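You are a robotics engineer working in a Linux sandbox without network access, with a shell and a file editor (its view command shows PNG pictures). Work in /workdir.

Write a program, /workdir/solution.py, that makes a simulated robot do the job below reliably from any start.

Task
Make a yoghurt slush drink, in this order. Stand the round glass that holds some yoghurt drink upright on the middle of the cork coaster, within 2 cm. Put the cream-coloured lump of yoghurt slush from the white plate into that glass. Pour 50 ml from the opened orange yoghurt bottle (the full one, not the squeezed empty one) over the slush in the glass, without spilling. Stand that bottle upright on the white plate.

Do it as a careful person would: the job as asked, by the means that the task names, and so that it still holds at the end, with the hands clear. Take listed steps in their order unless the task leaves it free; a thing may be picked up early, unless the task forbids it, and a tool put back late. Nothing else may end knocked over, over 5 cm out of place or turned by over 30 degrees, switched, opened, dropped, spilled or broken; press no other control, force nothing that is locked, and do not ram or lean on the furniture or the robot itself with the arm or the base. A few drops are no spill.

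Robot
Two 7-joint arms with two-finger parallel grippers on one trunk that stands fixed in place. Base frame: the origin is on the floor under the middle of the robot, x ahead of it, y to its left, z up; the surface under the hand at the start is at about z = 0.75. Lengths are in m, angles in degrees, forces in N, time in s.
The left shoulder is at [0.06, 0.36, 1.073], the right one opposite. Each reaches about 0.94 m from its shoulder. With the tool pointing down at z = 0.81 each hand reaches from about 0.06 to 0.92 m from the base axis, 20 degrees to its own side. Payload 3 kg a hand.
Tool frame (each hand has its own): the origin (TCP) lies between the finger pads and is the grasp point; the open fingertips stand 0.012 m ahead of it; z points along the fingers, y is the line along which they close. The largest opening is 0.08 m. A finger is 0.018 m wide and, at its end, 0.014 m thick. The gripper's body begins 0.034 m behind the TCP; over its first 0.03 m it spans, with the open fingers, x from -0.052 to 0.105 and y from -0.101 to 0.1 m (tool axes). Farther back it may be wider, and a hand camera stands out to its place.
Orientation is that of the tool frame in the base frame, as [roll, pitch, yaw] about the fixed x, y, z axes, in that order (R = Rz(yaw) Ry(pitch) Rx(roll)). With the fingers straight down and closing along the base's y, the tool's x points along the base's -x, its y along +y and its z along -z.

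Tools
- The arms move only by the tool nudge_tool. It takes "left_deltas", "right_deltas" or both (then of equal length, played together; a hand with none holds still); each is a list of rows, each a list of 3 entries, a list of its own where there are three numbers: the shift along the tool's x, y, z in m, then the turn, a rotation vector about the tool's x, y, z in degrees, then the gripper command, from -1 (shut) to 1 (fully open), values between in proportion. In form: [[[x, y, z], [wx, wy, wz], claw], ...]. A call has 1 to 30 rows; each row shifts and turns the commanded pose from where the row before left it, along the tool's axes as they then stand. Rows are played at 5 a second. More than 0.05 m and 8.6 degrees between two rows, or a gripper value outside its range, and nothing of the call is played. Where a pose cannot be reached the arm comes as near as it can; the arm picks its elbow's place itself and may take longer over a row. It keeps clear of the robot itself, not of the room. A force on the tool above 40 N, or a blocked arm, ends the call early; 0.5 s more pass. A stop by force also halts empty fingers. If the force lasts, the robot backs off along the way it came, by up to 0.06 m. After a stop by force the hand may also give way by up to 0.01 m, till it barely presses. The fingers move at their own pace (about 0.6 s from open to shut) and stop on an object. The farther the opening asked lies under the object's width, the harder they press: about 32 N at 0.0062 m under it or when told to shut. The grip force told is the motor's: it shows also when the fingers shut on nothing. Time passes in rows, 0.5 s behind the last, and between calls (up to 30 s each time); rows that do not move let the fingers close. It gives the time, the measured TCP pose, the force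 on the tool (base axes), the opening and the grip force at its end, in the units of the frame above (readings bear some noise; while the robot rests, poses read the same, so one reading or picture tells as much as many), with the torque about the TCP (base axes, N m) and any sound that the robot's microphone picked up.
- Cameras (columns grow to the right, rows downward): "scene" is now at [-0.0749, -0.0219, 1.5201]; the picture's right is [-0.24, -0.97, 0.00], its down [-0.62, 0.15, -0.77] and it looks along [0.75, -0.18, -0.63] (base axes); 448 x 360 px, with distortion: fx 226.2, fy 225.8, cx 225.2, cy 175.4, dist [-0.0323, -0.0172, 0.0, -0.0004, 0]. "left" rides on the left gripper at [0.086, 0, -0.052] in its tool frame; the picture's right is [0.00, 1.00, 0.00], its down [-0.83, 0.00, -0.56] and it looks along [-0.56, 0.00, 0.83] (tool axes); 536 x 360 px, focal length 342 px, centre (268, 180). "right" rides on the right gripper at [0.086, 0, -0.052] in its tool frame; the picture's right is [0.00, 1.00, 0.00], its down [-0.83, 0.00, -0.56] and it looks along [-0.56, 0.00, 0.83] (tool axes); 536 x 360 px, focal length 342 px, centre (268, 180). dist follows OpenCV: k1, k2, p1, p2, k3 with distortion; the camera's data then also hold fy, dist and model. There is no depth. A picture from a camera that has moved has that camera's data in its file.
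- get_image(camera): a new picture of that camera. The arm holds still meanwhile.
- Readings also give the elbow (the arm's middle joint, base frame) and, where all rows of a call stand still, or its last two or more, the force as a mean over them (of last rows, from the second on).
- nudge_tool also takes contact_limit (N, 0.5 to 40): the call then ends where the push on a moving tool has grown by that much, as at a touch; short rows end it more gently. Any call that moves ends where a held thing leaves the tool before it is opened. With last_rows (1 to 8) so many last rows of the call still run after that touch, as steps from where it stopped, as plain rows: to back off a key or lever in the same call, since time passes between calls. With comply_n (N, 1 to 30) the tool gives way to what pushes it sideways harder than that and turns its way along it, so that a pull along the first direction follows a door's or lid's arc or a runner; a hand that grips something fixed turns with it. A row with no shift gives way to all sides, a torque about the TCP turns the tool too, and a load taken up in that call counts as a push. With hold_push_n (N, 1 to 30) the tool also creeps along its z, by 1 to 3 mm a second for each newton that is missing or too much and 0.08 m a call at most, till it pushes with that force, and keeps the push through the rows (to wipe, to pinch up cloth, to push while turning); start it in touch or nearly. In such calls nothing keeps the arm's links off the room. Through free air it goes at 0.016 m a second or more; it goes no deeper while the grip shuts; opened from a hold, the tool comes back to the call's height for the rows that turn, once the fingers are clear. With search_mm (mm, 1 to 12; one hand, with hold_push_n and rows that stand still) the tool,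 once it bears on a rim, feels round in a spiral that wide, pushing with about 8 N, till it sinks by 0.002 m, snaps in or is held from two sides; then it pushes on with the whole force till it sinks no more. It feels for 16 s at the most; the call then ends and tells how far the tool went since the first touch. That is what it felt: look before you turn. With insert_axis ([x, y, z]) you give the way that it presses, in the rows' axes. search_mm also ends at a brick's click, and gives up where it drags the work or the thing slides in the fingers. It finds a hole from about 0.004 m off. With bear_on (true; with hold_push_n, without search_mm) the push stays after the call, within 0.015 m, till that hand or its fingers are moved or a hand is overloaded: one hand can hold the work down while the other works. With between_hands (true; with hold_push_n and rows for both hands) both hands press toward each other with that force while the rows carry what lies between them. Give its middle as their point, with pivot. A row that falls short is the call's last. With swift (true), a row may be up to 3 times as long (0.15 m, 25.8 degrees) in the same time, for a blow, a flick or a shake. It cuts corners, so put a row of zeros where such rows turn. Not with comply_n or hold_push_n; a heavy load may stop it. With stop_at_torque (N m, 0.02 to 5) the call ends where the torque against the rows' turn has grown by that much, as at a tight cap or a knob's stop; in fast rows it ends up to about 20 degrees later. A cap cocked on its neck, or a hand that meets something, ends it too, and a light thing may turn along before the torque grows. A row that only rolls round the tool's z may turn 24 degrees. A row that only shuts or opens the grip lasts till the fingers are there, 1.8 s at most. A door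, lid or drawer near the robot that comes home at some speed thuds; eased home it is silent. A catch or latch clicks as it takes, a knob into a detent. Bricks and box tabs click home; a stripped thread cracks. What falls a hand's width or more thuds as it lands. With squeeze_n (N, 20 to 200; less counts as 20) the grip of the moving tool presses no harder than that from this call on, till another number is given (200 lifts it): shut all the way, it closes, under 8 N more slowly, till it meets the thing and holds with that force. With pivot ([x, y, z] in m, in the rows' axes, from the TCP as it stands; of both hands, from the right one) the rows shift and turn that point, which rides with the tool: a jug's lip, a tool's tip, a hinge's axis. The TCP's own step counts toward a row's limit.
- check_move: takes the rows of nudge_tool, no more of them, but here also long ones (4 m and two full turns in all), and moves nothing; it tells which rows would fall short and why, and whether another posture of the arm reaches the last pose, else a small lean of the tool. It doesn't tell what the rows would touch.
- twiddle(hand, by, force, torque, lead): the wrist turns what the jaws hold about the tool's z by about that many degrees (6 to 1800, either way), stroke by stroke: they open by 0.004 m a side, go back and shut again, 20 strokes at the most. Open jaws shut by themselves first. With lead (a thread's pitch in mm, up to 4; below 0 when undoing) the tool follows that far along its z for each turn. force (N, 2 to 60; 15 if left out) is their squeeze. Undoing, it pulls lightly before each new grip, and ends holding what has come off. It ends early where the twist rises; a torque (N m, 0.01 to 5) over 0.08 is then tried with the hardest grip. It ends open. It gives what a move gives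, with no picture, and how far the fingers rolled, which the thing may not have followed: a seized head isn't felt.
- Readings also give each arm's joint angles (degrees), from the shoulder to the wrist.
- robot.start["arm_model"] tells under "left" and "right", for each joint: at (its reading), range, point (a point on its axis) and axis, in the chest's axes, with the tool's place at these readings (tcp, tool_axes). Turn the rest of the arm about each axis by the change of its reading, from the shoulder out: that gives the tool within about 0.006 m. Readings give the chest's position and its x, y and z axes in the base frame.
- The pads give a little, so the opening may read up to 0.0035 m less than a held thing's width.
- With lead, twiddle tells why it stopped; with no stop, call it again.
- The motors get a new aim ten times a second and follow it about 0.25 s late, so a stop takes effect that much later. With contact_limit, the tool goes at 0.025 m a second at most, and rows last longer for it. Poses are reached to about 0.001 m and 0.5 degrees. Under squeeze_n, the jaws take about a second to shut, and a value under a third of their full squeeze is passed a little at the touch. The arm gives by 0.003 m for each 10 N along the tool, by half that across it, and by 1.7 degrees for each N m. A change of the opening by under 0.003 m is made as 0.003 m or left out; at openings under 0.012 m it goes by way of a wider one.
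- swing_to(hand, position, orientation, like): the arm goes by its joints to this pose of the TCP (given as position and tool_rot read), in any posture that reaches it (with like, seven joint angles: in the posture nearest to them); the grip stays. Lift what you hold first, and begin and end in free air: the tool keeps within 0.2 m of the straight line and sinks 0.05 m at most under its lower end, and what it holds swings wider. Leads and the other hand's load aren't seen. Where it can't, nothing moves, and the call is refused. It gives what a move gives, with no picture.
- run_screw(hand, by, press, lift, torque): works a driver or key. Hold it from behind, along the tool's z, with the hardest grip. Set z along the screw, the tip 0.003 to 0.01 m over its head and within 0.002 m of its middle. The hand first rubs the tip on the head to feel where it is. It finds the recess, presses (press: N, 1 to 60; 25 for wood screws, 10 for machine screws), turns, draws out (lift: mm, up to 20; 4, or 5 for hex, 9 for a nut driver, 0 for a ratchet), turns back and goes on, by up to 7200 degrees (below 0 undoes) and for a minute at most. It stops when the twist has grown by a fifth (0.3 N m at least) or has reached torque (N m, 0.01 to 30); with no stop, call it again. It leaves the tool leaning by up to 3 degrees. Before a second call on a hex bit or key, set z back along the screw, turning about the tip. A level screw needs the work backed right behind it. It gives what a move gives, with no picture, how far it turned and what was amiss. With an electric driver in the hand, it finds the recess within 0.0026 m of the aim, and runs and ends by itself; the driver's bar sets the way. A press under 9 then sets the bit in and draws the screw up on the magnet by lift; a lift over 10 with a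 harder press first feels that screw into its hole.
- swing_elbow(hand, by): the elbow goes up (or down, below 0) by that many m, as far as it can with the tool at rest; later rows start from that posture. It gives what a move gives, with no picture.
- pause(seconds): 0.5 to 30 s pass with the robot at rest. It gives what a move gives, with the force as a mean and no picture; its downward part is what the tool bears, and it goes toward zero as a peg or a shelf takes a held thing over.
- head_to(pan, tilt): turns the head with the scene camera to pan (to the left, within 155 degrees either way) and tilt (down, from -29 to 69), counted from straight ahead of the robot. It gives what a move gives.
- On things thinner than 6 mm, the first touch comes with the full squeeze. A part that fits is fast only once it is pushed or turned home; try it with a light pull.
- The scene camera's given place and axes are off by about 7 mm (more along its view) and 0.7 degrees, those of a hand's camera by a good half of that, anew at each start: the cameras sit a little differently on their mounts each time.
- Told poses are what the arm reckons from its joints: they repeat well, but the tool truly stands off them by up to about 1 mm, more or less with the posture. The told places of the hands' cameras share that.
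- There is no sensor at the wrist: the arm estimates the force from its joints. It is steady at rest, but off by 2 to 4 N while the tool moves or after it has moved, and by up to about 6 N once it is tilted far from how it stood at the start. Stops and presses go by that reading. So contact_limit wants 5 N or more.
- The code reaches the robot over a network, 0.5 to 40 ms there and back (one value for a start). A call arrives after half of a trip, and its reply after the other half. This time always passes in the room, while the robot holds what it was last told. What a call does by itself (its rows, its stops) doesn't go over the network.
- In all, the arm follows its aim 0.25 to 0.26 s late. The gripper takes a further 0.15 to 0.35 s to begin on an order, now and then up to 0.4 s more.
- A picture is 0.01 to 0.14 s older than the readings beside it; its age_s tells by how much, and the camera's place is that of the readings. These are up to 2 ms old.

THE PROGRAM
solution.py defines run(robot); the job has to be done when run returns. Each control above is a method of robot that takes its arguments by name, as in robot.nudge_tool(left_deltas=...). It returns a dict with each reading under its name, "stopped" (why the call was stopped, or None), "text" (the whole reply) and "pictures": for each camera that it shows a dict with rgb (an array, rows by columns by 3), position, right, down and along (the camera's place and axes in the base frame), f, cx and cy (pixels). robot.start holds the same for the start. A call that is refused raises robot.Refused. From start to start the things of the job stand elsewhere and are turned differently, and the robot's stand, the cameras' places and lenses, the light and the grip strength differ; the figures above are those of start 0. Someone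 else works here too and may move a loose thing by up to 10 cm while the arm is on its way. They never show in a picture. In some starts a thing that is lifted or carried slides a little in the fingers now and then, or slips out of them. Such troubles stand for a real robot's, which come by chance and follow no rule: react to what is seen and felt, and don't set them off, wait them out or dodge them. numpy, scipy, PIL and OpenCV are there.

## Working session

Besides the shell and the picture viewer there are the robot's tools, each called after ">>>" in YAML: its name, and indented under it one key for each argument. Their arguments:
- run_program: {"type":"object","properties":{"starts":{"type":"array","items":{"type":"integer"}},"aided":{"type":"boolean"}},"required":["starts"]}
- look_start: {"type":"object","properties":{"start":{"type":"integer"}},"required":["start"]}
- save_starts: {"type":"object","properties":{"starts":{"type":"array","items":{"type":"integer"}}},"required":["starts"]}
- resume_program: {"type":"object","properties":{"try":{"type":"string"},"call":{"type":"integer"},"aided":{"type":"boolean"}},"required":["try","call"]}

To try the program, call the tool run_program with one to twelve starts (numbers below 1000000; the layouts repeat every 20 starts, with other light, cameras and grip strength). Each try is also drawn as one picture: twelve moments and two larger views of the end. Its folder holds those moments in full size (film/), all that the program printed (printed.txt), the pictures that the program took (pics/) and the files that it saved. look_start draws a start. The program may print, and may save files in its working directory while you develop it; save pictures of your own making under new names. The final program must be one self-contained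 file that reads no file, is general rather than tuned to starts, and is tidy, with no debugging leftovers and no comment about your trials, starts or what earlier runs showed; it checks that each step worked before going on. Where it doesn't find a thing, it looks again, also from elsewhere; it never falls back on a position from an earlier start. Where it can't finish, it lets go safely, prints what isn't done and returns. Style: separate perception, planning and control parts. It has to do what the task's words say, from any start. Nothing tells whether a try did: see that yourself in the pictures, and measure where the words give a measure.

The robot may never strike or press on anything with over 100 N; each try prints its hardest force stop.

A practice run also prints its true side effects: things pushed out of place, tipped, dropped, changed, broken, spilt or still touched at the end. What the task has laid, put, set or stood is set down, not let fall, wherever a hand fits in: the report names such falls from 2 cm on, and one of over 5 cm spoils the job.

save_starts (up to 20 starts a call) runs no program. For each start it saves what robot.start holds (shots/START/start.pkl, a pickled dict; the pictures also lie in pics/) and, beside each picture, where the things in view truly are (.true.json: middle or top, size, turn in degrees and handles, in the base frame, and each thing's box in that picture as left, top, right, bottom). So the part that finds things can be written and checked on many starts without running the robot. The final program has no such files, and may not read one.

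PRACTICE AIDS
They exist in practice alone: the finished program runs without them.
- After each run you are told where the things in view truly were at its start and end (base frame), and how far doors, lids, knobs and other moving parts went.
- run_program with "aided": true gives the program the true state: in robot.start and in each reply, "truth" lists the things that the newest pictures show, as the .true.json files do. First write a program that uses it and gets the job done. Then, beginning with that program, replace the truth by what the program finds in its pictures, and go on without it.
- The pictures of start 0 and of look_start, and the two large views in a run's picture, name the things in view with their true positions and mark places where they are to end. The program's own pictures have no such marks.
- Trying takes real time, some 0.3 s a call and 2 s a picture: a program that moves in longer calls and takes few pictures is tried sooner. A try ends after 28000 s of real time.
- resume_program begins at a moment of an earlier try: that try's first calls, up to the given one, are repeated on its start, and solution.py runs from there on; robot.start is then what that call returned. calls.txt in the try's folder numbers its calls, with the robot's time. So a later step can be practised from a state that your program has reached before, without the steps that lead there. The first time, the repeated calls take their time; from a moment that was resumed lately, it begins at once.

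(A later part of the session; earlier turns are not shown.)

View /workdir/pics/a.png

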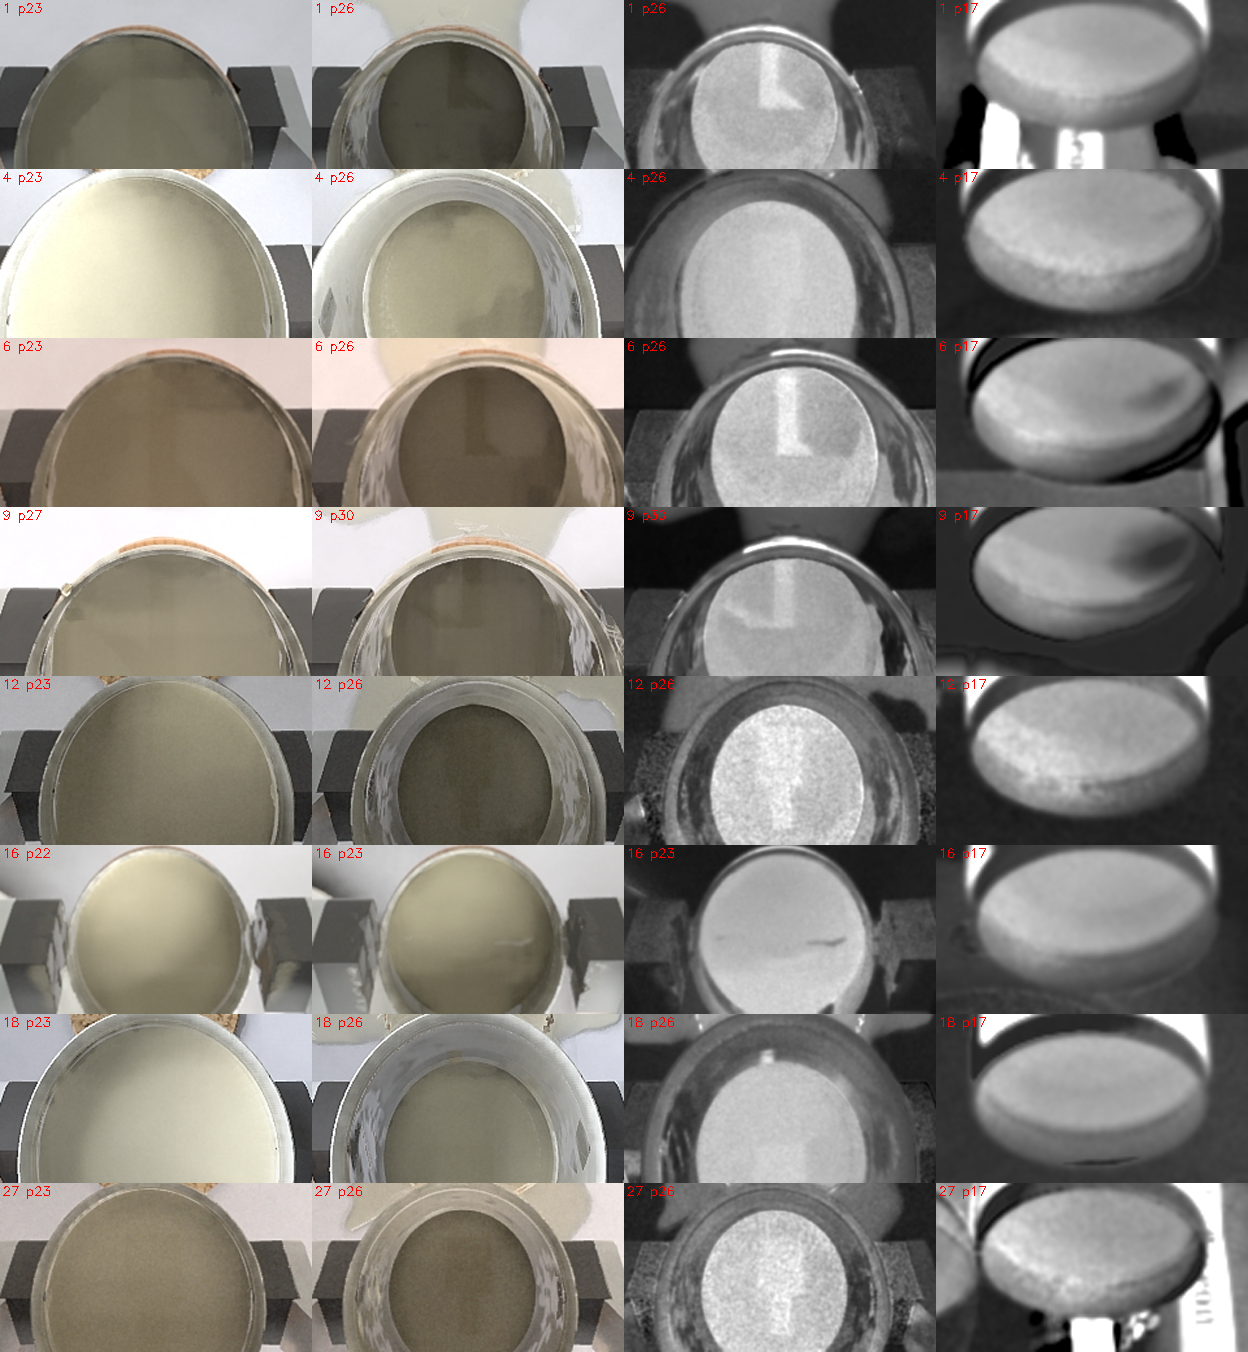

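```bash
cd /workdir && wc -l src/* dev/* && cat src/a_head.py src/b_perception.py
```

```text
   182 src/a_head.py
   291 src/b_perception.py
   313 src/c_planning.py
   134 src/d_control.py
   365 src/e_job.py
    45 src/z_dev.py
    22 dev/b1.py
    14 dev/b2.py
    11 dev/b3.py
    11 dev/b4.py
    10 dev/b5.py
    50 dev/ba.py
    39 dev/ba2.py
     5 dev/build.sh
     4 dev/cal.pkl
     3 dev/calf.pkl
    26 dev/cam.py
    34 dev/dl.py
    19 dev/f1.py
    17 dev/f2.py
    34 dev/f3.py
    14 dev/f4.py
     9 dev/f5.py
    26 dev/k1.py
    41 dev/kin.py
    68 dev/lib0.py
     7 dev/m1.py
     8 dev/mont.py
    10 dev/pk.py
    11 dev/pv.py
    15 dev/s3.py
  1314 dev/solution_keep.py
    25 dev/st1.py
    40 dev/sweep.py
    52 dev/sweep2.py
    20 dev/t1.py
    17 dev/t2.py
    12 dev/t3.py
    22 dev/t4.py
    16 dev/t5.py
    19 dev/t6.py
     8 dev/tr.py
    32 dev/x_c1.py
    13 dev/x_drop.py
    22 dev/x_lib.py
    11 dev/x_p1.py
    10 dev/x_p2.py
     1 dev/x_t.py
  3472 total
"""Make a yoghurt slush drink with a two-armed robot.

The glass goes onto the coaster, the slush into the glass, 50 ml of yoghurt drink
over the slush and the bottle onto the plate. The file has five parts: the things,
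perception, planning, control and the job itself.

Lengths are in metres and angles in degrees. A pose is [x, y, z, heading, pitch]: the
fingers point along the heading, pitched below the horizontal, with the hand camera on
their upper side (pitch 90 is straight down). The fingers always close horizontally.
"""
import itertools
from dataclasses import dataclass

import cv2
import numpy as np
from scipy import ndimage, optimize
from scipy.spatial import cKDTree
from scipy.spatial.transform import Rotation

TABLE = 0.75
PORTION_ML = 50.0
HANDS = ("left", "right")
UP = np.array([0.0, 0.0, 1.0])
OPEN = 0.08
FINGERTIP = 0.012
CAMERA_PLACE = np.array([0.086, 0.0, -0.052])
CAMERA_PITCH = 34.2


class Failure(Exception):
    """A step cannot be finished."""


def ramp(value, zero, one):
    """Map the range from zero to one onto 0..1, clipped."""
    return np.clip((value - zero) / (one - zero), 0.0, 1.0)


def circle(radius, height, count=24):
    angles = np.linspace(0, 2 * np.pi, count, endpoint=False)
    return np.c_[radius * np.cos(angles), radius * np.sin(angles), np.full(count, height)]


def disc(radius, height):
    return np.vstack([circle(radius, height, 10), circle(radius / 2, height, 5)])


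def direction(heading, pitch=0.0):
    """Unit vector along a heading, pitched below the horizontal."""
    heading, pitch = np.broadcast_arrays(np.radians(heading), np.radians(pitch))
    return np.stack([np.cos(pitch) * np.cos(heading), np.cos(pitch) * np.sin(heading), -np.sin(pitch)], -1)


def tool_axes(poses):
    """Rotation matrices of the tool at one or many poses."""
    heading, pitch = poses[..., 3], poses[..., 4]
    x, z = direction(heading, pitch - 90), direction(heading, pitch)
    return np.stack([x, np.cross(z, x), z], -1)


def read_tool(reading, hand):
    """Measured place and axes of a tool."""
    axes = Rotation.from_euler("xyz", reading[hand + "_tool_rot"], degrees=True).as_matrix()
    return np.array(reading[hand + "_position"]), axes


def gap(a, b):
    """Horizontal distance of two points."""
    return float(np.hypot(a[0] - b[0], a[1] - b[1]))


# ======================================================================================
# The things
# ======================================================================================

@dataclass(frozen=True, eq=False)
class Patch:
    """Points of a thing over which a picture's field has a telling mean."""
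    field: str
    points: np.ndarray
    bad: float
    good: float
    floor: float = 0.0


@dataclass(frozen=True, eq=False)
class Ring:
    """A level circle across which a field falls outward by some contrast, or shows a dark line."""
    field: str
    radius: float
    height: float
    contrast: float
    line: bool = False
    share: float = 0.9
    bulge: float = 0.0

    def outline(self, foot, eye):
        """The curve as seen from eye: a bulging ring is the outline of a flattened ball."""
        centre = foot + self.height * UP
        normal = (eye - centre) * [self.bulge, self.bulge, self.radius]
        turn = Rotation.from_rotvec(np.cross(UP, normal) / np.linalg.norm(normal))
        return centre + turn.apply(circle(1.0, 0.0, 90)) * [self.radius, self.radius, self.bulge]


@dataclass(frozen=True, eq=False)
class Kind:
    """What a round thing looks like. Heights count from its foot."""
    name: str
    profile: tuple
    edge: Ring
    patches: tuple
    seat: float = 0.0

    @property
    def radius(self):
        return max(radius for radius, _ in self.profile)

    @property
    def height(self):
        return self.profile[-1][1]

    def hull(self, foot, margin=0.002):
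        """Points around the thing, standing at foot."""
        return foot + np.vstack([circle(radius + margin, z + side * margin)
                                 for radius, z in self.profile for side in (-1, 1)])


GLASS = Kind(
    "glass", ((0.028, 0.0), (0.037, 0.01), (0.040, 0.026), (0.034, 0.07), (0.034, 0.092)),
    Ring("light", 0.032, 0.091, 0.2, line=True, share=0.5),
    (Patch("cream", disc(0.024, 0.02), 0.4, 0.8), Patch("cream", circle(0.056, 0.02), 0.7, 0.3),
     Patch("light", disc(0.015, 0.02), 4.2, 4.6)))
COASTER = Kind(
    "coaster", ((0.05, 0.0), (0.05, 0.006)),
    Ring("warm", 0.05, 0.005, 0.08),
    (Patch("cork", circle(0.045, 0.006), 0.3, 0.7), Patch("cork", circle(0.06, 0.003), 0.6, 0.25),
     Patch("cork", disc(0.034, 0.006), 0.5, 0.9)), seat=0.006)
PLATE = Kind(
    "plate", ((0.05, 0.0), (0.085, 0.02)),
    Ring("pale", 0.085, 0.02, 0.15),
    (Patch("white", circle(0.072, 0.016), 0.4, 0.8),), seat=0.006)
LUMP = Kind(
    "lump of slush", ((0.012, 0.0), (0.025, 0.01), (0.029, 0.022), (0.024, 0.032), (0.012, 0.042)),
    Ring("warm", 0.0295, 0.021, 0.03, bulge=0.017),
    (Patch("cream", disc(0.02, 0.026), 0.4, 0.8), Patch("cream", circle(0.04, 0.022), 0.6, 0.25),
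     Patch("rough", disc(0.01, 0.036), 0.018, 0.04), Patch("orange", circle(0.036, 0.022), 0.15, 0.03, floor=0.3)))
BOTTLE = Kind(
    "opened bottle", ((0.018, 0.0), (0.023, 0.03), (0.0235, 0.097)),
    Ring("shaded cream", 0.0215, 0.097, 0.35),
    (Patch("cream", disc(0.015, 0.097), 0.4, 0.8), Patch("cream", circle(0.029, 0.097), 0.7, 0.35),
     Patch("rough", disc(0.009, 0.097), 0.04, 0.02, floor=0.3),
     Patch("orange", np.vstack([circle(0.021, z, 12) for z in (0.03, 0.05, 0.07)]), 0.0, 0.1, floor=0.7)))
KINDS = (GLASS, COASTER, PLATE, LUMP, BOTTLE)

GLASS_BORE = ((0.025, 0.005), (0.035, 0.012), (0.038, 0.024), (0.037, 0.034), (0.0355, 0.046), (0.031, 0.08))
BOTTLE_BORE = ((0.016, 0.002), (0.0215, 0.03), (0.0202, 0.05), (0.0227, 0.07), (0.0227, 0.09), (0.0215, 0.097))
BOTTLE_FULL_ML = 115.0
MAX_TILT = 88.0


def bore_at(bore, z):
    """Inner radius of a vessel at the heights z."""
    radii, heights = np.array(bore).T
    return np.interp(z, heights, radii)


@dataclass(frozen=True, eq=False)
class Grip:
    """How a thing is held: the height of the grip, its width and force, and the tool's pitches, best first."""
    kind: Kind
    height: float
    width: float
    force: float
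    pitches: tuple


GRIPS = {grip.kind: grip for grip in (
    Grip(GLASS, 0.078, 0.070, 28, (95, 103, 110, 85, 75)),
    Grip(LUMP, 0.026, 0.0575, 20, (90, 98)),
    Grip(BOTTLE, 0.078, 0.043, 20, (38, 30, 46)))}


# ======================================================================================
# Perception
# ======================================================================================

class Pinhole:
    """The geometry of a picture: the camera's place, its right, down and along axes, and its lens."""

    def __init__(self, position, axes, picture):
        self.position, self.axes = position, axes
        self.focal = picture["f"]
        self.centre = np.array([picture["cx"], picture["cy"]]) - 0.5
        self.shape = picture["rgb"].shape[:2]

    def project(self, points):
        local = (points - self.position) @ self.axes
        return self.centre + self.focal * local[..., :2] / np.maximum(local[..., 2:], 1e-3)

    def on_level(self, pixels, z):
        """Where the rays through pixels meet the height z."""
        rays = np.c_[(pixels - self.centre) / self.focal, np.ones(len(pixels))] @ self.axes.T
        return self.position + rays * ((z - self.position[2]) / np.minimum(rays[:, 2], -1e-3))[:, None]

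    def homography(self, z):
        """The map from [x, y, 1] at the height z to the picture."""
        lens = np.array([[self.focal, 0, self.centre[0]], [0, self.focal, self.centre[1]], [0, 0, 1]])
        return lens @ self.axes.T @ np.c_[np.eye(3)[:, :2], z * UP - self.position]

    def pixel_size(self, point):
        return np.linalg.norm(point - self.position) / self.focal


def told_axes(picture):
    return np.array([picture["right"], picture["down"], picture["along"]]).T


def sample(image, pixels):
    """Interpolated values at pixels; NaN outside of the picture."""
    return ndimage.map_coordinates(image, [pixels[..., 1], pixels[..., 0]], order=1, cval=np.nan)


class HandCamera:
    """A hand's camera, with its colour cast and its true place on the mount."""

    def __init__(self, start, hand):
        picture = start["pictures"][hand]
        place, axes = read_tool(start, hand)
        self.told = Pinhole(axes.T @ (picture["position"] - place), axes.T @ told_axes(picture), picture)
        self.mount = self.told
        self.gains = np.ones(3)

    def calibrate(self, pictures):
        """Balance the colours on the table top and align the camera with the open fingers."""
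        pixels = np.vstack([picture["rgb"][::4, ::4].reshape(-1, 3) for picture in pictures])
        logs = np.log(pixels[(pixels.max(1) < 250) & (pixels.min(1) > 60)].astype(float))
        self.gains = np.exp(np.median(logs - logs.mean(1, keepdims=True), 0))
        light = np.log(np.mean([picture["rgb"].mean(2) for picture in pictures], 0) + 10)
        points, brighter = self._finger_edges()

        def mount(error):
            roll = Rotation.from_rotvec([0, 0, error[3] / 100]).as_matrix()
            return Pinhole(self.told.position + error[:3] / 1000, self.told.axes @ roll, pictures[0])

        def misfit(error, step):
            camera = mount(error)
            rise = sample(light, camera.project(points + step * brighter))
            rise -= sample(light, camera.project(points - step * brighter))
            return -np.nansum(np.tanh(rise / 0.6))

        shifts = itertools.product(*[np.arange(-12.0, 13.0, 2.0)] * 3, [0.0])
        error = min(map(np.array, shifts), key=lambda shift: misfit(shift, 0.0015))
        for step in (0.001, 0.0004):
            simplex = error + 1000 * step * np.vstack([np.zeros(4), np.eye(4)])
            error = optimize.minimize(misfit, error, (step,), "Nelder-Mead", options={"initial_simplex": simplex}).x
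        self.mount = mount(error)

    @staticmethod
    def _finger_edges():
        """Points on the edges of the dark pads and white backs of the fingers, and their brighter sides."""
        pad, back, tip = OPEN / 2 + 0.0095, OPEN / 2 + 0.0145, 0.0106
        edges = [(pad, z, 1, 0) for z in np.linspace(-0.003, 0.009, 14)]
        edges += [(back, z, -1, 0) for z in np.linspace(-0.003, 0.008, 6)]
        edges += [(y, tip, 0, 1) for y in np.linspace(OPEN / 2 + 0.001, pad - 0.0015, 12)]
        edges += [(y, tip, 0, -1) for y in np.linspace(pad + 0.001, back - 0.0015, 5)]
        both = np.array([(0.009, side * y, z, 0, side * dy, dz) for side in (-1, 1) for y, z, dy, dz in edges])
        return both[:, :3], both[:, 3:]

    def view(self, picture, opening=OPEN, blockers=()):
        """Make a view of a picture, leaving out the fingers and other blocking bodies (sets of points)."""
        axes = told_axes(picture) @ self.told.axes.T
        place = picture["position"] - axes @ self.told.position
        camera = Pinhole(place + axes @ self.mount.position, axes @ self.mount.axes, picture)
        corners = itertools.product((-0.013, 0.011), (-0.002, 0.018), (-0.03, 0.014))
        finger = np.array([(x, opening / 2 + y + (y > 0) * (z < 0) * 0.025, z) for x, y, z in corners])
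        hidden = np.zeros(camera.shape, np.uint8)
        for body in [place + finger * [1, side, 1] @ axes.T for side in (-1, 1)] + list(blockers):
            cv2.fillConvexPoly(hidden, cv2.convexHull(camera.project(body).clip(-9e3, 9e3).astype(np.int32)), 1)
        return View(camera.position, camera.axes, picture, self.gains, hidden > 0)


class View(Pinhole):
    """A picture, split into fields that tell colours and texture. Hidden pixels are NaN."""

    def __init__(self, position, axes, picture, gains, hidden):
        super().__init__(position, axes, picture)
        self.hidden = hidden
        self.grey = picture["rgb"].astype(np.float32).mean(2)
        image = cv2.GaussianBlur(picture["rgb"].astype(np.float32), (0, 0), 0.8)
        clipped = ramp(image.min(2, keepdims=True), 235, 252)
        image = (image / (gains + clipped * (1 - gains)) + 3).astype(np.float32)
        light = np.log(image.mean(2) + 10)
        warm, hue = self._tint(image)
        broad_warm, broad_hue = self._tint(cv2.GaussianBlur(image, (0, 0), 1.5))
        brown = ramp(broad_hue, 0.24, 0.33) * ramp(broad_hue, 0.72, 0.62)
        fields = {
            "light": light,
            "warm": warm,
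            "pale": light + 6 * np.clip(warm, -0.02, 0.03),
            "shaded cream": 6 * np.clip(warm, 0, 0.1) - light,
            "white": ramp(abs(warm), 0.06, 0.04) * ramp(light, 4.1, 4.5),
            "cream": ramp(warm, 0.03, 0.05) * ramp(warm, 0.16, 0.13) * ramp(hue, -0.4, -0.1) * ramp(hue, 0.45, 0.33),
            "cork": ramp(broad_warm, 0.1, 0.14) * ramp(broad_warm, 0.33, 0.28) * brown,
            "orange": ramp(warm, 0.15, 0.22) * brown,
            "rough": cv2.blur(abs(light - cv2.GaussianBlur(light, (0, 0), 2.0)), (5, 5)),
        }
        self.fields = {name: np.where(hidden, np.nan, field).astype(np.float32) for name, field in fields.items()}

    @staticmethod
    def _tint(image):
        """How far each pixel leans from blue to red, and whether toward yellow (0) or red (1)."""
        red, green, blue = np.moveaxis(image, 2, 0)
        return (red - blue) / image.sum(2), (red - green) / np.maximum(red - blue, 1.0)

    def read(self, field, feet, points):
        """Nearest values of a field at the points of a thing, for many places of its foot."""
        local = ((feet - self.position) @ self.axes).astype(np.float32)[:, None] + (points @ self.axes).astype(np.float32)
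        pixels = np.rint(self.centre + self.focal * local[..., :2] / np.maximum(local[..., 2:], 1e-3)).astype(int)
        inside = np.all((pixels >= 0) & (pixels < self.shape[::-1]), -1)
        pixels[~inside] = 0
        return np.where(inside, self.fields[field][pixels[..., 1], pixels[..., 0]], np.nan)


def seen_mean(values):
    """Row means over the values in view; NaN where none is."""
    seen = np.isfinite(values).sum(1)
    return np.where(seen > 0, np.nansum(values, 1) / np.maximum(seen, 1), np.nan)


def match_patch(view, patch, feet):
    quality = ramp(seen_mean(view.read(patch.field, feet, patch.points)), patch.bad, patch.good)
    return patch.floor + (1 - patch.floor) * np.nan_to_num(quality, nan=0.9)


def match_ring(view, ring, feet, cover):
    """How well a ring shows for many places of the foot, if the part cover of it has to be in view."""
    step = max(0.003, 2.5 * view.pixel_size(np.median(feet, 0)))

    def values(offset):
        return view.read(ring.field, feet, circle(ring.radius + offset, ring.height, 40))

    if ring.line:
        response = np.minimum(values(-step), values(step)) - np.minimum(values(-step / 4), values(step / 4))
    else:
        response = values(-step) - values(step)
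    shown = np.nan_to_num(seen_mean(np.clip(response / ring.contrast, -0.3, 1)))
    return shown / ring.share * ramp(np.isfinite(response).mean(1), cover - 0.2, cover)


def trace_edge(view, ring, points, reach):
    """Look across a round curve for its edge: the pixels found, the curve's normals and the edge's strength."""
    pixels = view.project(points)
    tangents = np.gradient(pixels, axis=0)
    normals = tangents[:, ::-1] * [1, -1] / np.linalg.norm(tangents, axis=1, keepdims=True)
    normals *= np.sign(np.sum((pixels - pixels.mean(0)) * normals))
    half = int(round(4 * (max(2.0, 0.002 / view.pixel_size(points.mean(0))) if ring.line else 1.5)))
    offsets = np.arange(-int(4 * reach) - half, int(4 * reach) + half + 1) / 4
    across = sample(view.fields[ring.field], pixels[:, None] + offsets[:, None] * normals[:, None])
    inner, middle, outer = across[:, :-2 * half], across[:, half:-half], across[:, 2 * half:]
    response = (inner + outer) / 2 - middle - abs(inner - outer) / 4 if ring.line else inner - outer
    seen = np.isfinite(response).all(1)
    response = np.nan_to_num(response)
    best = response.argmax(1)
    strength = np.where(seen, ramp(response.max(1), 0.25 * ring.contrast, ring.contrast), 0)
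    return pixels + offsets[half:-half][best, None] * normals, normals, strength


def fit_curve(view, ring, curve, guess, reaches=(5, 3, 2)):
    """Fit the parameters of curve(parameters) to a ring's edge. Gives them and the share of the curve that fits."""
    for reach in reaches:
        found, normals, strength = trace_edge(view, ring, curve(guess), reach)

        def misses(parameters):
            return np.sum((view.project(curve(parameters)) - found) * normals, 1)

        guess = optimize.least_squares(lambda p: np.r_[misses(p) * strength, 30 * (p - guess)], guess,
                                       loss="cauchy", f_scale=0.7, x_scale=0.001).x
    return guess, float(np.mean(strength * (abs(misses(guess)) < 1.5)))


@dataclass(frozen=True)
class Sighting:
    foot: np.ndarray
    score: float


def find(view, kind, z, near=None, within=np.inf, cover=0.9):
    """The best match of a thing with its foot at the height z, or None."""
    rows, columns = np.mgrid[-40:view.shape[0] + 40:2, -40:view.shape[1] + 40:2]
    feet = view.on_level(np.c_[columns.ravel(), rows.ravel()], z + kind.edge.height) - kind.edge.height * UP
    feet = feet[np.linalg.norm(feet - view.position, axis=1) < 0.85]
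    if near is not None:
        feet = feet[np.linalg.norm((feet - near)[:, :2], axis=1) < within]
    rim = view.read(kind.edge.field, feet, circle(kind.edge.radius, kind.edge.height, 8))
    feet = feet[np.isfinite(rim).mean(1) > cover - 0.3]
    scores = np.ones(len(feet))
    for patch in kind.patches:
        scores = scores * match_patch(view, patch, feet)
        feet, scores = feet[scores > 0.25], scores[scores > 0.25]
    if not len(feet):
        return None
    scores = scores * match_ring(view, kind.edge, feet, cover)
    foot = feet[scores.argmax()]
    outline = kind.edge.outline(foot, view.position) - foot
    reach = max(4.0, 0.004 / view.pixel_size(foot + kind.edge.height * UP))
    place, _ = fit_curve(view, kind.edge, lambda xy: outline + np.r_[xy, z], foot[:2], (reach, reach, 3))
    return Sighting(np.r_[place, z], min(1.0, float(scores.max())))


def agree(sightings):
    """The place on which the sightings of several views agree best, or None."""
    sightings = [sighting for sighting in sightings if sighting and sighting.score > 0.3]
    groups = [[other for other in sightings if gap(other.foot, one.foot) < 0.015] for one in sightings]
    groups = [group for group in groups if len(group) > 1 and max(sighting.score for sighting in group) > 0.5]
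    if not groups:
        return None
    best = max(groups, key=lambda group: sum(sighting.score ** 4 for sighting in group))
    return np.average([sighting.foot for sighting in best], 0, [sighting.score for sighting in best])


def stereo_points(view, others):
    """Points on the edges and marks of whatever stands on the table, by a sweep over heights."""
    def detail(one):
        light = np.log(one.grey + 15)
        return np.where(one.hidden, 0, cv2.GaussianBlur(light, (0, 0), 0.8) - cv2.GaussianBlur(light, (0, 0), 2.5))

    def local(image):
        return cv2.blur(image, (7, 7))

    own, details = detail(view), [detail(other) for other in others]
    energy = local(own * own)
    grain = 4 * np.percentile(energy[~view.hidden], 30) + 1.2e-4
    best, heights = np.zeros_like(own), np.zeros_like(own)
    drop = view.position[2] - TABLE
    baseline = max(np.linalg.norm(other.position - view.position) for other in others)
    for z in view.position[2] - 1 / np.arange(1 / (drop + 0.03), 1 / (drop - 0.33), 0.7 / (view.focal * baseline)):
        score = np.ones_like(own)
        for other, image in zip(others, details):
            warp = other.homography(z) @ np.linalg.inv(view.homography(z))
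            moved = cv2.warpPerspective(image, warp, own.shape[::-1], flags=cv2.INTER_LINEAR | cv2.WARP_INVERSE_MAP)
            score = np.minimum(score, 2 * local(own * moved) / (energy + local(moved * moved) + grain))
        heights[score > best] = z
        best = np.maximum(best, score)
    rows, columns = np.nonzero((best > 0.72) & (own * own > 0.5 * energy))
    points = view.on_level(np.c_[columns, rows], heights[rows, columns])
    return points[cKDTree(points).query_ball_point(points, 0.008, return_length=True) >= 12]


def held_mouth(view, expected):
    """Where the mouth of the held bottle is, or None."""
    outline = circle(BOTTLE.edge.radius, 0.0, 120)
    mouth, share = fit_curve(view, BOTTLE.edge, lambda centre: outline + centre, expected, (16, 10, 5, 3))
    return mouth if share > 0.15 else None


def drink_level(view, foot):
    """The height of the drink in the glass, from its edge on the far wall, or None."""
    edge = Ring("warm", 0.0, 0.0, 0.04)
    away = foot - view.position
    headings = np.degrees(np.arctan2(away[1], away[0])) + np.linspace(-50, 50, 60)

    def arc(level, widen=0.0):
        return foot + level * UP + (bore_at(GLASS_BORE, level) + widen) * direction(headings)

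    def contrast(level):
        inner, outer = (sample(view.fields["cream"], view.project(arc(level, widen))) for widen in (-0.002, 0.002))
        return np.nansum(inner - outer)

    guess = max(np.arange(0.016, 0.07, 0.001), key=contrast)
    level, share = fit_curve(view, edge, lambda level: arc(level[0]), np.array([guess]), (4, 3))
    return float(level[0]) if share > 0.4 else None
```

```bash
cd /workdir && cat src/c_planning.py src/d_control.py
```

```text
# ======================================================================================
# Planning
# ======================================================================================

class World:
    """Where the things of the job stand, and how far any point is from all the rest."""

    CORNER = np.array([-0.1, -0.9, TABLE])
    CELL = np.array([0.005, 0.005, 0.01])
    CELLS = (260, 370, 56)
    TRUNK_RADIUS = 0.16

    def __init__(self, feet, points):
        self.feet = feet
        self.back = np.percentile(points[:, 0], 99.5)
        points = points[points[:, 2] > TABLE + 0.014]
        for kind, foot in feet.items():
            beside = np.linalg.norm((points - foot)[:, :2], axis=1) > kind.radius + 0.015
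            points = points[beside | (points[:, 2] > foot[2] + kind.height + 0.04)]
        points = points[cKDTree(points).query_ball_point(points, 0.012, return_length=True) >= 15]
        cells = np.rint((points - self.CORNER) / self.CELL).astype(int)
        cells = cells[np.all((cells >= 0) & (cells < self.CELLS), 1)]
        tops = np.full(self.CELLS[:2], -1)
        np.maximum.at(tops, (cells[:, 0], cells[:, 1]), cells[:, 2])
        free = np.arange(self.CELLS[2]) > tops[..., None]
        self.distance = ndimage.distance_transform_edt(free, self.CELL).astype(np.float32)

    def seat(self, place):
        """The height at which a thing stands at this place."""
        return TABLE + max(kind.seat * (gap(self.feet[kind], place) < kind.radius) for kind in (COASTER, PLATE))

    def seat_on(self, kind):
        return self.feet[kind] + kind.seat * UP

    def clearance(self, centres, radii, ignore=()):
        """The least gap between each set of balls and the things around."""
        cells = np.moveaxis((centres - self.CORNER) / self.CELL, -1, 0)
        gaps = ndimage.map_coordinates(self.distance, cells, order=1, mode="nearest")
        gaps = np.minimum(gaps, np.linalg.norm(centres[..., :2], axis=-1) - self.TRUNK_RADIUS)
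        gaps = np.minimum(gaps, self.back - centres[..., 0])
        for kind in GRIPS:
            if kind in self.feet and kind not in ignore:
                offsets = centres - self.feet[kind]
                beside = np.maximum(np.linalg.norm(offsets[..., :2], axis=-1) - kind.radius, 0)
                gaps = np.minimum(gaps, np.hypot(beside, np.maximum(offsets[..., 2] - kind.height, 0)))
        return (gaps - radii).min(-1)


class Kinematics:
    """An arm's joints and links, for many postures at once."""

    def __init__(self, start, hand):
        model = start["arm_model"][hand]
        chest, origin = np.array(start["chest axes"]), np.array(start["chest position"])
        self.zero = np.array(model["at"])
        self.low, self.high = np.array(model["range"]).T
        self.points = np.array(model["point"]) @ chest + origin
        axes = np.array(model["axis"]) @ chest
        self.axes = axes / np.linalg.norm(axes, axis=1, keepdims=True)
        self.tcp = np.array(model["tcp"]) @ chest + origin
        self.tool = Rotation.from_matrix((np.array(model["tool_axes"]) @ chest).T).as_matrix()

    def forward(self, joints):
        """The tool's place and axes, and each joint's point and axis."""
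        turn, shift = np.eye(3)[None], np.zeros((len(joints), 3))
        points, axes = [], []
        for point, axis, angles in zip(self.points, self.axes, np.radians(joints - self.zero).T):
            points.append(turn @ point + shift)
            turn = turn @ Rotation.from_rotvec(angles[:, None] * axis).as_matrix()
            axes.append(turn @ axis)
            shift = points[-1] - turn @ point
        return turn @ self.tcp + shift, turn @ self.tool, np.stack(points, 1), np.stack(axes, 1)

    def follow(self, joints, poses):
        """Go on to nearby poses with little motion of the joints. Gives joints, misses and joint points."""
        goal, middle, half = tool_axes(poses), (self.low + self.high) / 2, (self.high - self.low) / 2
        for rounds_left in range(3, -1, -1):
            place, tool, points, axes = self.forward(joints)
            miss = np.c_[poses[:, :3] - place, 0.15 * np.cross(tool, goal, axis=1).sum(2)]
            if not rounds_left:
                return joints, np.linalg.norm(miss, axis=1), points
            jacobian = np.concatenate([np.cross(axes, place[:, None] - points), 0.3 * axes], 2)
            shy = -0.1 * (rounds_left == 3) * ((joints - middle) / half) ** 7
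            needed = (miss - np.einsum("nj,njk->nk", shy, jacobian))[..., None]
            step = jacobian @ np.linalg.solve(jacobian.transpose(0, 2, 1) @ jacobian + 2e-4 * np.eye(6), needed)
            joints = np.clip(joints + np.degrees(np.clip(shy + step[..., 0], -0.5, 0.5)), self.low, self.high)

    def margin(self, joints):
        return np.minimum(joints - self.low, self.high - joints).min(-1)


def hand_balls(opening):
    """Balls [x, y, z, radius] in the tool's frame that cover the hand."""
    fingers = [(0, side * (opening / 2 + y), z, radius) for side in (-1, 1)
               for y, z, radius in ((0.007, 0.003, 0.011), (0.012, -0.012, 0.013), (0.015, -0.026, 0.013))]
    palm = [(0, y, z, radius) for y in np.linspace(-0.078, 0.078, 6) for z, radius in ((-0.056, 0.026), (-0.08, 0.033))]
    camera = [(0.092, 0, -0.067, 0.027), (0.06, 0, -0.08, 0.025), (-0.04, 0, -0.067, 0.028)]
    wrist = [(0, 0, -0.12, 0.055), (0, 0.06, -0.13, 0.035), (0, -0.06, -0.13, 0.035), (0, 0, -0.165, 0.06),
             (0, 0, -0.21, 0.06)]
    return np.array(fingers + palm + camera + wrist)


def between(paths, reach=0.04, turn=12.0):
    """Paths [path, pose, 5] with more poses filled in, so that no step is longer than given."""
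    parts = [paths[:, :1]]
    for first, last in zip(np.moveaxis(paths[:, :-1], 1, 0), np.moveaxis(paths[:, 1:], 1, 0)):
        step = last - first
        count = int(np.ceil(max(np.linalg.norm(step[:, :3], axis=1).max() / reach, abs(step[:, 3:]).max() / turn)))
        parts.append(first[:, None] + step[:, None] * np.linspace(0, 1, count + 1)[1:, None])
    return np.concatenate(parts, 1)


def raised(pose, by):
    return pose + np.r_[by * UP, 0, 0]


def look_pose(point, heading, pitch, distance=0.24, slant=30.0):
    """A pose from which the hand's camera sees a point from above, looking back by no more than slant."""
    pose = np.r_[np.zeros(3), heading, pitch]
    sight = direction(heading, min(pitch + CAMERA_PITCH - 6, 90 + slant))
    pose[:3] = point - distance * sight - tool_axes(pose) @ CAMERA_PLACE
    return pose


def grasp_poses(grip, foot, heading, pitch):
    """Where to look at a thing from, where the fingers are just over it, and where they grasp it."""
    grasp = np.r_[foot + grip.height * UP, heading, pitch]
    slope = max(pitch, 65)
    rise = grip.kind.height - grip.height + FINGERTIP + 0.02
    over = grasp - np.r_[direction(heading, slope) * rise / np.sin(np.radians(slope)), 0, 0]
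    return look_pose(foot + grip.kind.height * UP, heading, min(pitch, 100)), over, grasp


def pick_leg(grip, foot, heading, pitch):
    look, over, grasp = grasp_poses(grip, foot, heading, pitch)
    return np.array([look, over, grasp, raised(grasp, 0.04)])


def stand_leg(grip, foot, heading, pitch):
    look, over, down = grasp_poses(grip, foot, heading, pitch)
    return np.array([raised(down, 0.06), raised(down, 0.03), down, over, look])


def drop_in_leg(glass, heading, pitch):
    """Bring the fingertips down to the rim of the glass, and leave again."""
    rim = glass + GLASS.height * UP
    low, look = np.r_[rim + (FINGERTIP + 0.003) * UP, heading, pitch], look_pose(rim, heading, pitch)
    return np.array([look, raised(low, 0.05), low, raised(low, 0.03), look])


def pour_pose(glass, mouth, heading, pitch, tilt):
    """The pose that holds the bottle tilted, its lip inside the rim and its wall just clear of it.

    The mouth is given in the tool's frame; at the tilt 0 the bottle hangs upright beside the glass.
    """
    inset, angle = 0.018, np.radians(max(tilt, 1))
    height = min(0.075, (inset * np.cos(angle) + 0.006) / np.sin(angle))
    back = GLASS.profile[-1][0] - np.interp(tilt, [0, 18], [-0.03, inset])
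    lip = glass + (GLASS.height + height) * UP - back * direction(heading)
    pose = np.r_[np.zeros(3), heading, pitch + tilt]
    pose[:3] = lip - BOTTLE.radius * direction(heading, tilt) - tool_axes(pose) @ mouth
    return pose


def pour_leg(glass, mouth, heading, pitch):
    poses = [pour_pose(glass, mouth, heading, pitch, tilt) for tilt in (0, 18, 40, MAX_TILT, 40, 18, 0)]
    return np.array([raised(poses[0], 0.05)] + poses)


def nominal_mouth(pitch):
    """Where the mouth of a freshly grasped bottle is in the tool's frame."""
    return (BOTTLE.height - GRIPS[BOTTLE].height) * UP @ tool_axes(np.r_[np.zeros(3), 0, pitch])


def bottle_keeps(tilt):
    """Millilitres that stay in the bottle at a tilt."""
    z, step = np.linspace(BOTTLE_BORE[0][1], BOTTLE.height, 200, retstep=True)
    radius = bore_at(BOTTLE_BORE, z)
    shore = np.clip((BOTTLE_BORE[-1][0] - (BOTTLE.height - z) / np.tan(np.radians(max(tilt, 1)))) / radius, -1, 1)
    return 1e6 * step * np.sum(radius ** 2 * (np.arccos(shore) - shore * np.sqrt(1 - shore ** 2)))


def tilt_that_keeps(millilitres):
    tilts = np.arange(MAX_TILT, 0, -1)
    return float(np.interp(millilitres, [bottle_keeps(tilt) for tilt in tilts], tilts))


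def glass_holds(low, high):
    """Millilitres between two levels in the glass."""
    return 1e6 * (high - low) * np.pi * np.mean(bore_at(GLASS_BORE, np.linspace(low, high, 20)) ** 2)


@dataclass(frozen=True)
class Stage:
    """A stretch of work: leg(heading, pitch) gives its poses. With a load the tool keeps its pitch."""
    leg: object
    target: Kind = None
    load: Grip = None
    pitches: tuple = ()


@dataclass(frozen=True, eq=False)
class Plan:
    """A heading and a pitch for each stage, and the path through all of them."""
    cost: float
    choices: np.ndarray
    path: np.ndarray

    @property
    def route(self):
        """The way to the first stage."""
        return self.path[1:4]


class Planner:
    """Chooses headings, pitches and heights that keep the arm within its range and clear of things."""

    HEADINGS = np.arange(-180.0, 180.0, 15.0)
    HEIGHTS = (0.0, 0.13, 0.17, 0.22, 0.28, 0.36, 0.45)
    ROOM = 0.03
    BEAM = 90

    def __init__(self, start, world):
        self.world = world
        self.arms = {hand: Kinematics(start, hand) for hand in HANDS}

    def plans(self, hand, pose, joints, stages):
        """All good ways for a hand through the stages, best first."""
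        paths, choices, joints, costs = pose[None, None], np.zeros((1, 0, 2)), joints[None], np.zeros(1)
        for stage in stages:
            parents, options, legs, leg_costs = self._options(stage, paths[:, -1])
            if not len(parents):
                return []
            routes, route_costs = self._routes(stage, paths[parents, -1], legs[:, 0])
            joints, arm_costs = self._track(hand, stage, joints[parents], np.hstack([routes, legs]))
            costs = costs[parents] + leg_costs + route_costs + arm_costs
            kept = [index for index in np.argsort(costs)[:self.BEAM] if np.isfinite(costs[index])]
            if not kept:
                return []
            paths = np.hstack([paths[parents], routes[:, 1:], legs[:, 1:]])[kept]
            choices = np.hstack([choices[parents], options[:, None]])[kept]
            joints, costs = joints[kept], costs[kept]
        return [Plan(*fields) for fields in zip(costs, choices, paths)]

    def _crowding(self, clearance):
        return np.where(clearance > 0.002, 3 * ramp(clearance, self.ROOM, 0) ** 2, np.inf)

    def _clearance(self, stage, paths, ignore=()):
        """The least gap between the hand with its load and the things around, along each path."""
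        poses = between(paths, 0.03, 15)
        balls = hand_balls(OPEN)
        centres = poses[..., None, :3] + balls[:, :3] @ np.swapaxes(tool_axes(poses), -1, -2)
        clearance = self.world.clearance(centres, balls[:, 3], ignore)
        if stage.load:
            kind = stage.load.kind
            axis = direction(poses[..., 3], poses[..., 4] - poses[:, :1, 4] - 90)
            heights = np.linspace(0.7 * kind.radius, kind.height - 0.7 * kind.radius, 3) - stage.load.height
            centres = poses[..., None, :3] + heights[:, None] * axis[..., None, :]
            clearance = np.minimum(clearance, self.world.clearance(centres, kind.radius, tuple(ignore) + (kind,)))
        return clearance.min(1)

    def _options(self, stage, ends):
        """The clear legs of a stage, paired with the paths that they can follow and turned either way round."""
        pitches = np.unique(ends[:, 4]) if stage.load else stage.pitches
        choices = np.array(list(itertools.product(self.HEADINGS, pitches)))
        legs = np.array([stage.leg(heading, pitch) for heading, pitch in choices])
        costs = self._crowding(self._clearance(stage, legs, (stage.target,)))
        if not stage.load:
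            costs += abs(choices[:, 1] - pitches[0]) / 60
        laps = 360 * (np.round(ends[:, 3] / 360)[:, None, None] + np.array([-1, 0, 1]))
        usable = (abs(choices[:, 0, None] + laps - ends[:, 3, None, None]) < 280) & np.isfinite(costs)[:, None]
        if stage.load:
            usable &= (choices[:, 1] == ends[:, 4, None])[..., None]
        parents, chosen, lap = np.nonzero(usable)
        choices, legs = choices[chosen], legs[chosen]
        choices[:, 0] += laps[parents, 0, lap]
        legs[..., 3] += laps[parents, 0, lap, None]
        return parents, choices, legs, costs[chosen]

    def _routes(self, stage, starts, goals):
        """Up, across and down between poses, no higher than needed."""
        best, costs = np.zeros((len(starts), 4, 5)), np.full(len(starts), np.inf)
        ignore = (stage.load.kind,) if stage.load else ()
        for height in self.HEIGHTS:
            todo = np.flatnonzero(costs > height)
            if not len(todo):
                break
            routes = np.stack([starts, starts, goals, goals], 1)[todo]
            routes[:, 1:3, 2] = np.maximum(routes[:, 1:3, 2], TABLE + height)
            at_start = self._clearance(stage, routes[:, :1], ignore)
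            allowance = np.maximum(0.008 - at_start, 0)
            new_costs = self._crowding(self._clearance(stage, routes, ignore) + allowance) + height
            better = new_costs <= costs[todo]
            best[todo[better]], costs[todo[better]] = routes[better], new_costs[better]
        return best, costs

    def _track(self, hand, stage, joints, paths):
        """Follow paths with the arm's model. Gives the joints at their ends and what they cost."""
        arm = self.arms[hand]
        misses, margins, clearances, travel = [], [], [], 0.0
        for poses in np.moveaxis(between(paths, 0.06, 15), 1, 0)[1:]:
            previous = joints
            joints, miss, points = arm.follow(joints, poses)
            forearm = points[:, 5, None] + np.linspace(0, 1, 6)[:, None] * (points[:, 3] - points[:, 5])[:, None]
            clearances.append(np.minimum(self.world.clearance(forearm, 0.075, (stage.load and stage.load.kind,)),
                                         forearm[..., 2].min(1) - TABLE - 0.075))
            misses.append(miss)
            margins.append(arm.margin(joints))
            travel = travel + abs(joints - previous).sum(1)
        costs = 2 * ramp(np.min(margins, 0), 25, 0) ** 2 + self._crowding(np.min(clearances, 0)) + travel / 1500
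        return joints, np.where(np.max(misses, 0) < 0.003, costs, np.inf)


# ======================================================================================
# Control
# ======================================================================================

class Setback(Exception):
    """Something went otherwise than planned, and the step has to be taken up again."""


@dataclass(frozen=True)
class Pace:
    """Top speed, acceleration and turning speed of a move."""
    speed: float
    acceleration: float
    turning: float


BRISK = Pace(0.22, 0.7, 40.0)
GENTLE = Pace(0.14, 0.25, 30.0)
ROW_TIME = 0.2
MAX_ROWS = 30


class Body:
    """The robot's calls and its newest readings."""

    def __init__(self, robot):
        self.robot, self.reading = robot, robot.start

    def nudge(self, hand, rows, **options):
        self.reading = self.robot.nudge_tool(**{hand + "_deltas": rows}, **options)
        return self.reading["stopped"]

    def pause(self, seconds):
        self.reading = self.robot.pause(seconds=seconds)

    def picture(self, hand):
        return self.robot.get_image(camera=hand)["pictures"][hand]

    def would_reach(self, hand, rows):
        reply = self.robot.check_move(**{hand + "_deltas": rows})
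        return not any("would fall short" in key for key in reply)


class Arm:
    """Moves one hand along poses and works its fingers."""

    def __init__(self, body, hand):
        self.body, self.hand = body, hand
        self.claw = 1.0
        place, axes = self.tool()
        heading = np.degrees(np.arctan2(axes[0, 1], -axes[1, 1]))
        pitch = np.degrees(np.arctan2(-axes[2, 2], axes[:, 2] @ direction(heading)))
        self.pose = np.r_[place, heading, pitch]

    def tool(self):
        return read_tool(self.body.reading, self.hand)

    @property
    def joints(self):
        return np.array(self.body.reading[self.hand + "_joint angles"])

    @property
    def opening(self):
        return self.body.reading[self.hand + "_grip_width"]

    def rows(self, poses):
        """Rows that lead from the measured pose through these poses."""
        place, axes = self.tool()
        rows = []
        for pose, goal in zip(poses, tool_axes(poses)):
            turn = Rotation.from_matrix(axes.T @ goal).as_rotvec(degrees=True)
            rows.append([(axes.T @ (pose[:3] - place)).tolist(), turn.tolist(), self.claw])
            place, axes = pose[:3], goal
        return rows

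    def can_follow(self, path):
        """Ask the robot whether the arm reaches along a path, as far as one question goes."""
        poses = between(path[None], 0.5, 60)[0]
        steps = abs(np.diff(poses, axis=0))
        fits = (np.cumsum(np.linalg.norm(steps[:, :3], axis=1)) < 3.9) & (np.cumsum(steps[:, 3:].sum(1)) < 700)
        return self.body.would_reach(self.hand, self.rows(poses[1:][fits][:MAX_ROWS]))

    def sweep(self, poses, pace):
        """Move through poses in one smooth go, or in several if it takes long."""
        path = np.vstack([self.pose, poses])
        steps = np.diff(path, axis=0)
        lengths = np.linalg.norm(steps[:, :3], axis=1)
        times = np.r_[0, np.cumsum(np.maximum(lengths / pace.speed, np.hypot(*steps[:, 3:].T) / pace.turning))]
        parts = int(np.pi / 2 * times[-1] / (MAX_ROWS * ROW_TIME)) + 1
        duration = max(np.pi / 2 * times[-1] / parts, np.pi * np.sqrt(lengths.sum() / parts / (2 * pace.acceleration)))
        eased = (1 - np.cos(np.linspace(0, np.pi, int(duration / ROW_TIME) + 2)[1:])) / 2
        for part in range(parts):
            self._play(np.array([np.interp((part + eased) * times[-1] / parts, times, values) for values in path.T]).T)

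    def go(self, poses, pace):
        """Move to each pose in turn, coming to rest at each."""
        for pose in np.atleast_2d(poses):
            if abs(pose - self.pose).max() > 2e-4:
                self.sweep([pose], pace)

    def feel_toward(self, pose, step=0.002, force=6.0):
        """Creep straight to a pose. Tells whether something was touched on the way."""
        count = min(MAX_ROWS, int(np.linalg.norm((pose - self.pose)[:3]) / step) + 1)
        return self._play(np.linspace(self.pose, pose, count + 1)[1:], contact_limit=force)

    def _play(self, poses, **options):
        stopped = self.body.nudge(self.hand, self.rows(poses), **options)
        place, axes = self.tool()
        turns = Rotation.from_matrix(axes.T @ tool_axes(poses)).magnitude()
        misses = np.linalg.norm(poses[:, :3] - place, axis=1) + 0.2 * turns
        if not stopped and misses[-1] < 0.015:
            self.pose = poses[-1]
            return False
        self.pose = np.r_[place, poses[misses.argmin(), 3:]]
        if stopped and "contact_limit" in options:
            return True
        raise Setback(f"the {self.hand} arm did not get through a move ({stopped or 'it fell short'})")

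    def _set_fingers(self, claw, **options):
        self.claw = claw
        self.body.nudge(self.hand, [[[0, 0, 0], [0, 0, 0], claw]] * 3, **options)
        for _ in range(6):
            before = self.opening
            self.body.pause(0.5)
            if abs(self.opening - before) < 0.0005:
                break

    def close(self, force):
        self._set_fingers(-1.0, squeeze_n=force)

    def open(self):
        self._set_fingers(1.0)
```

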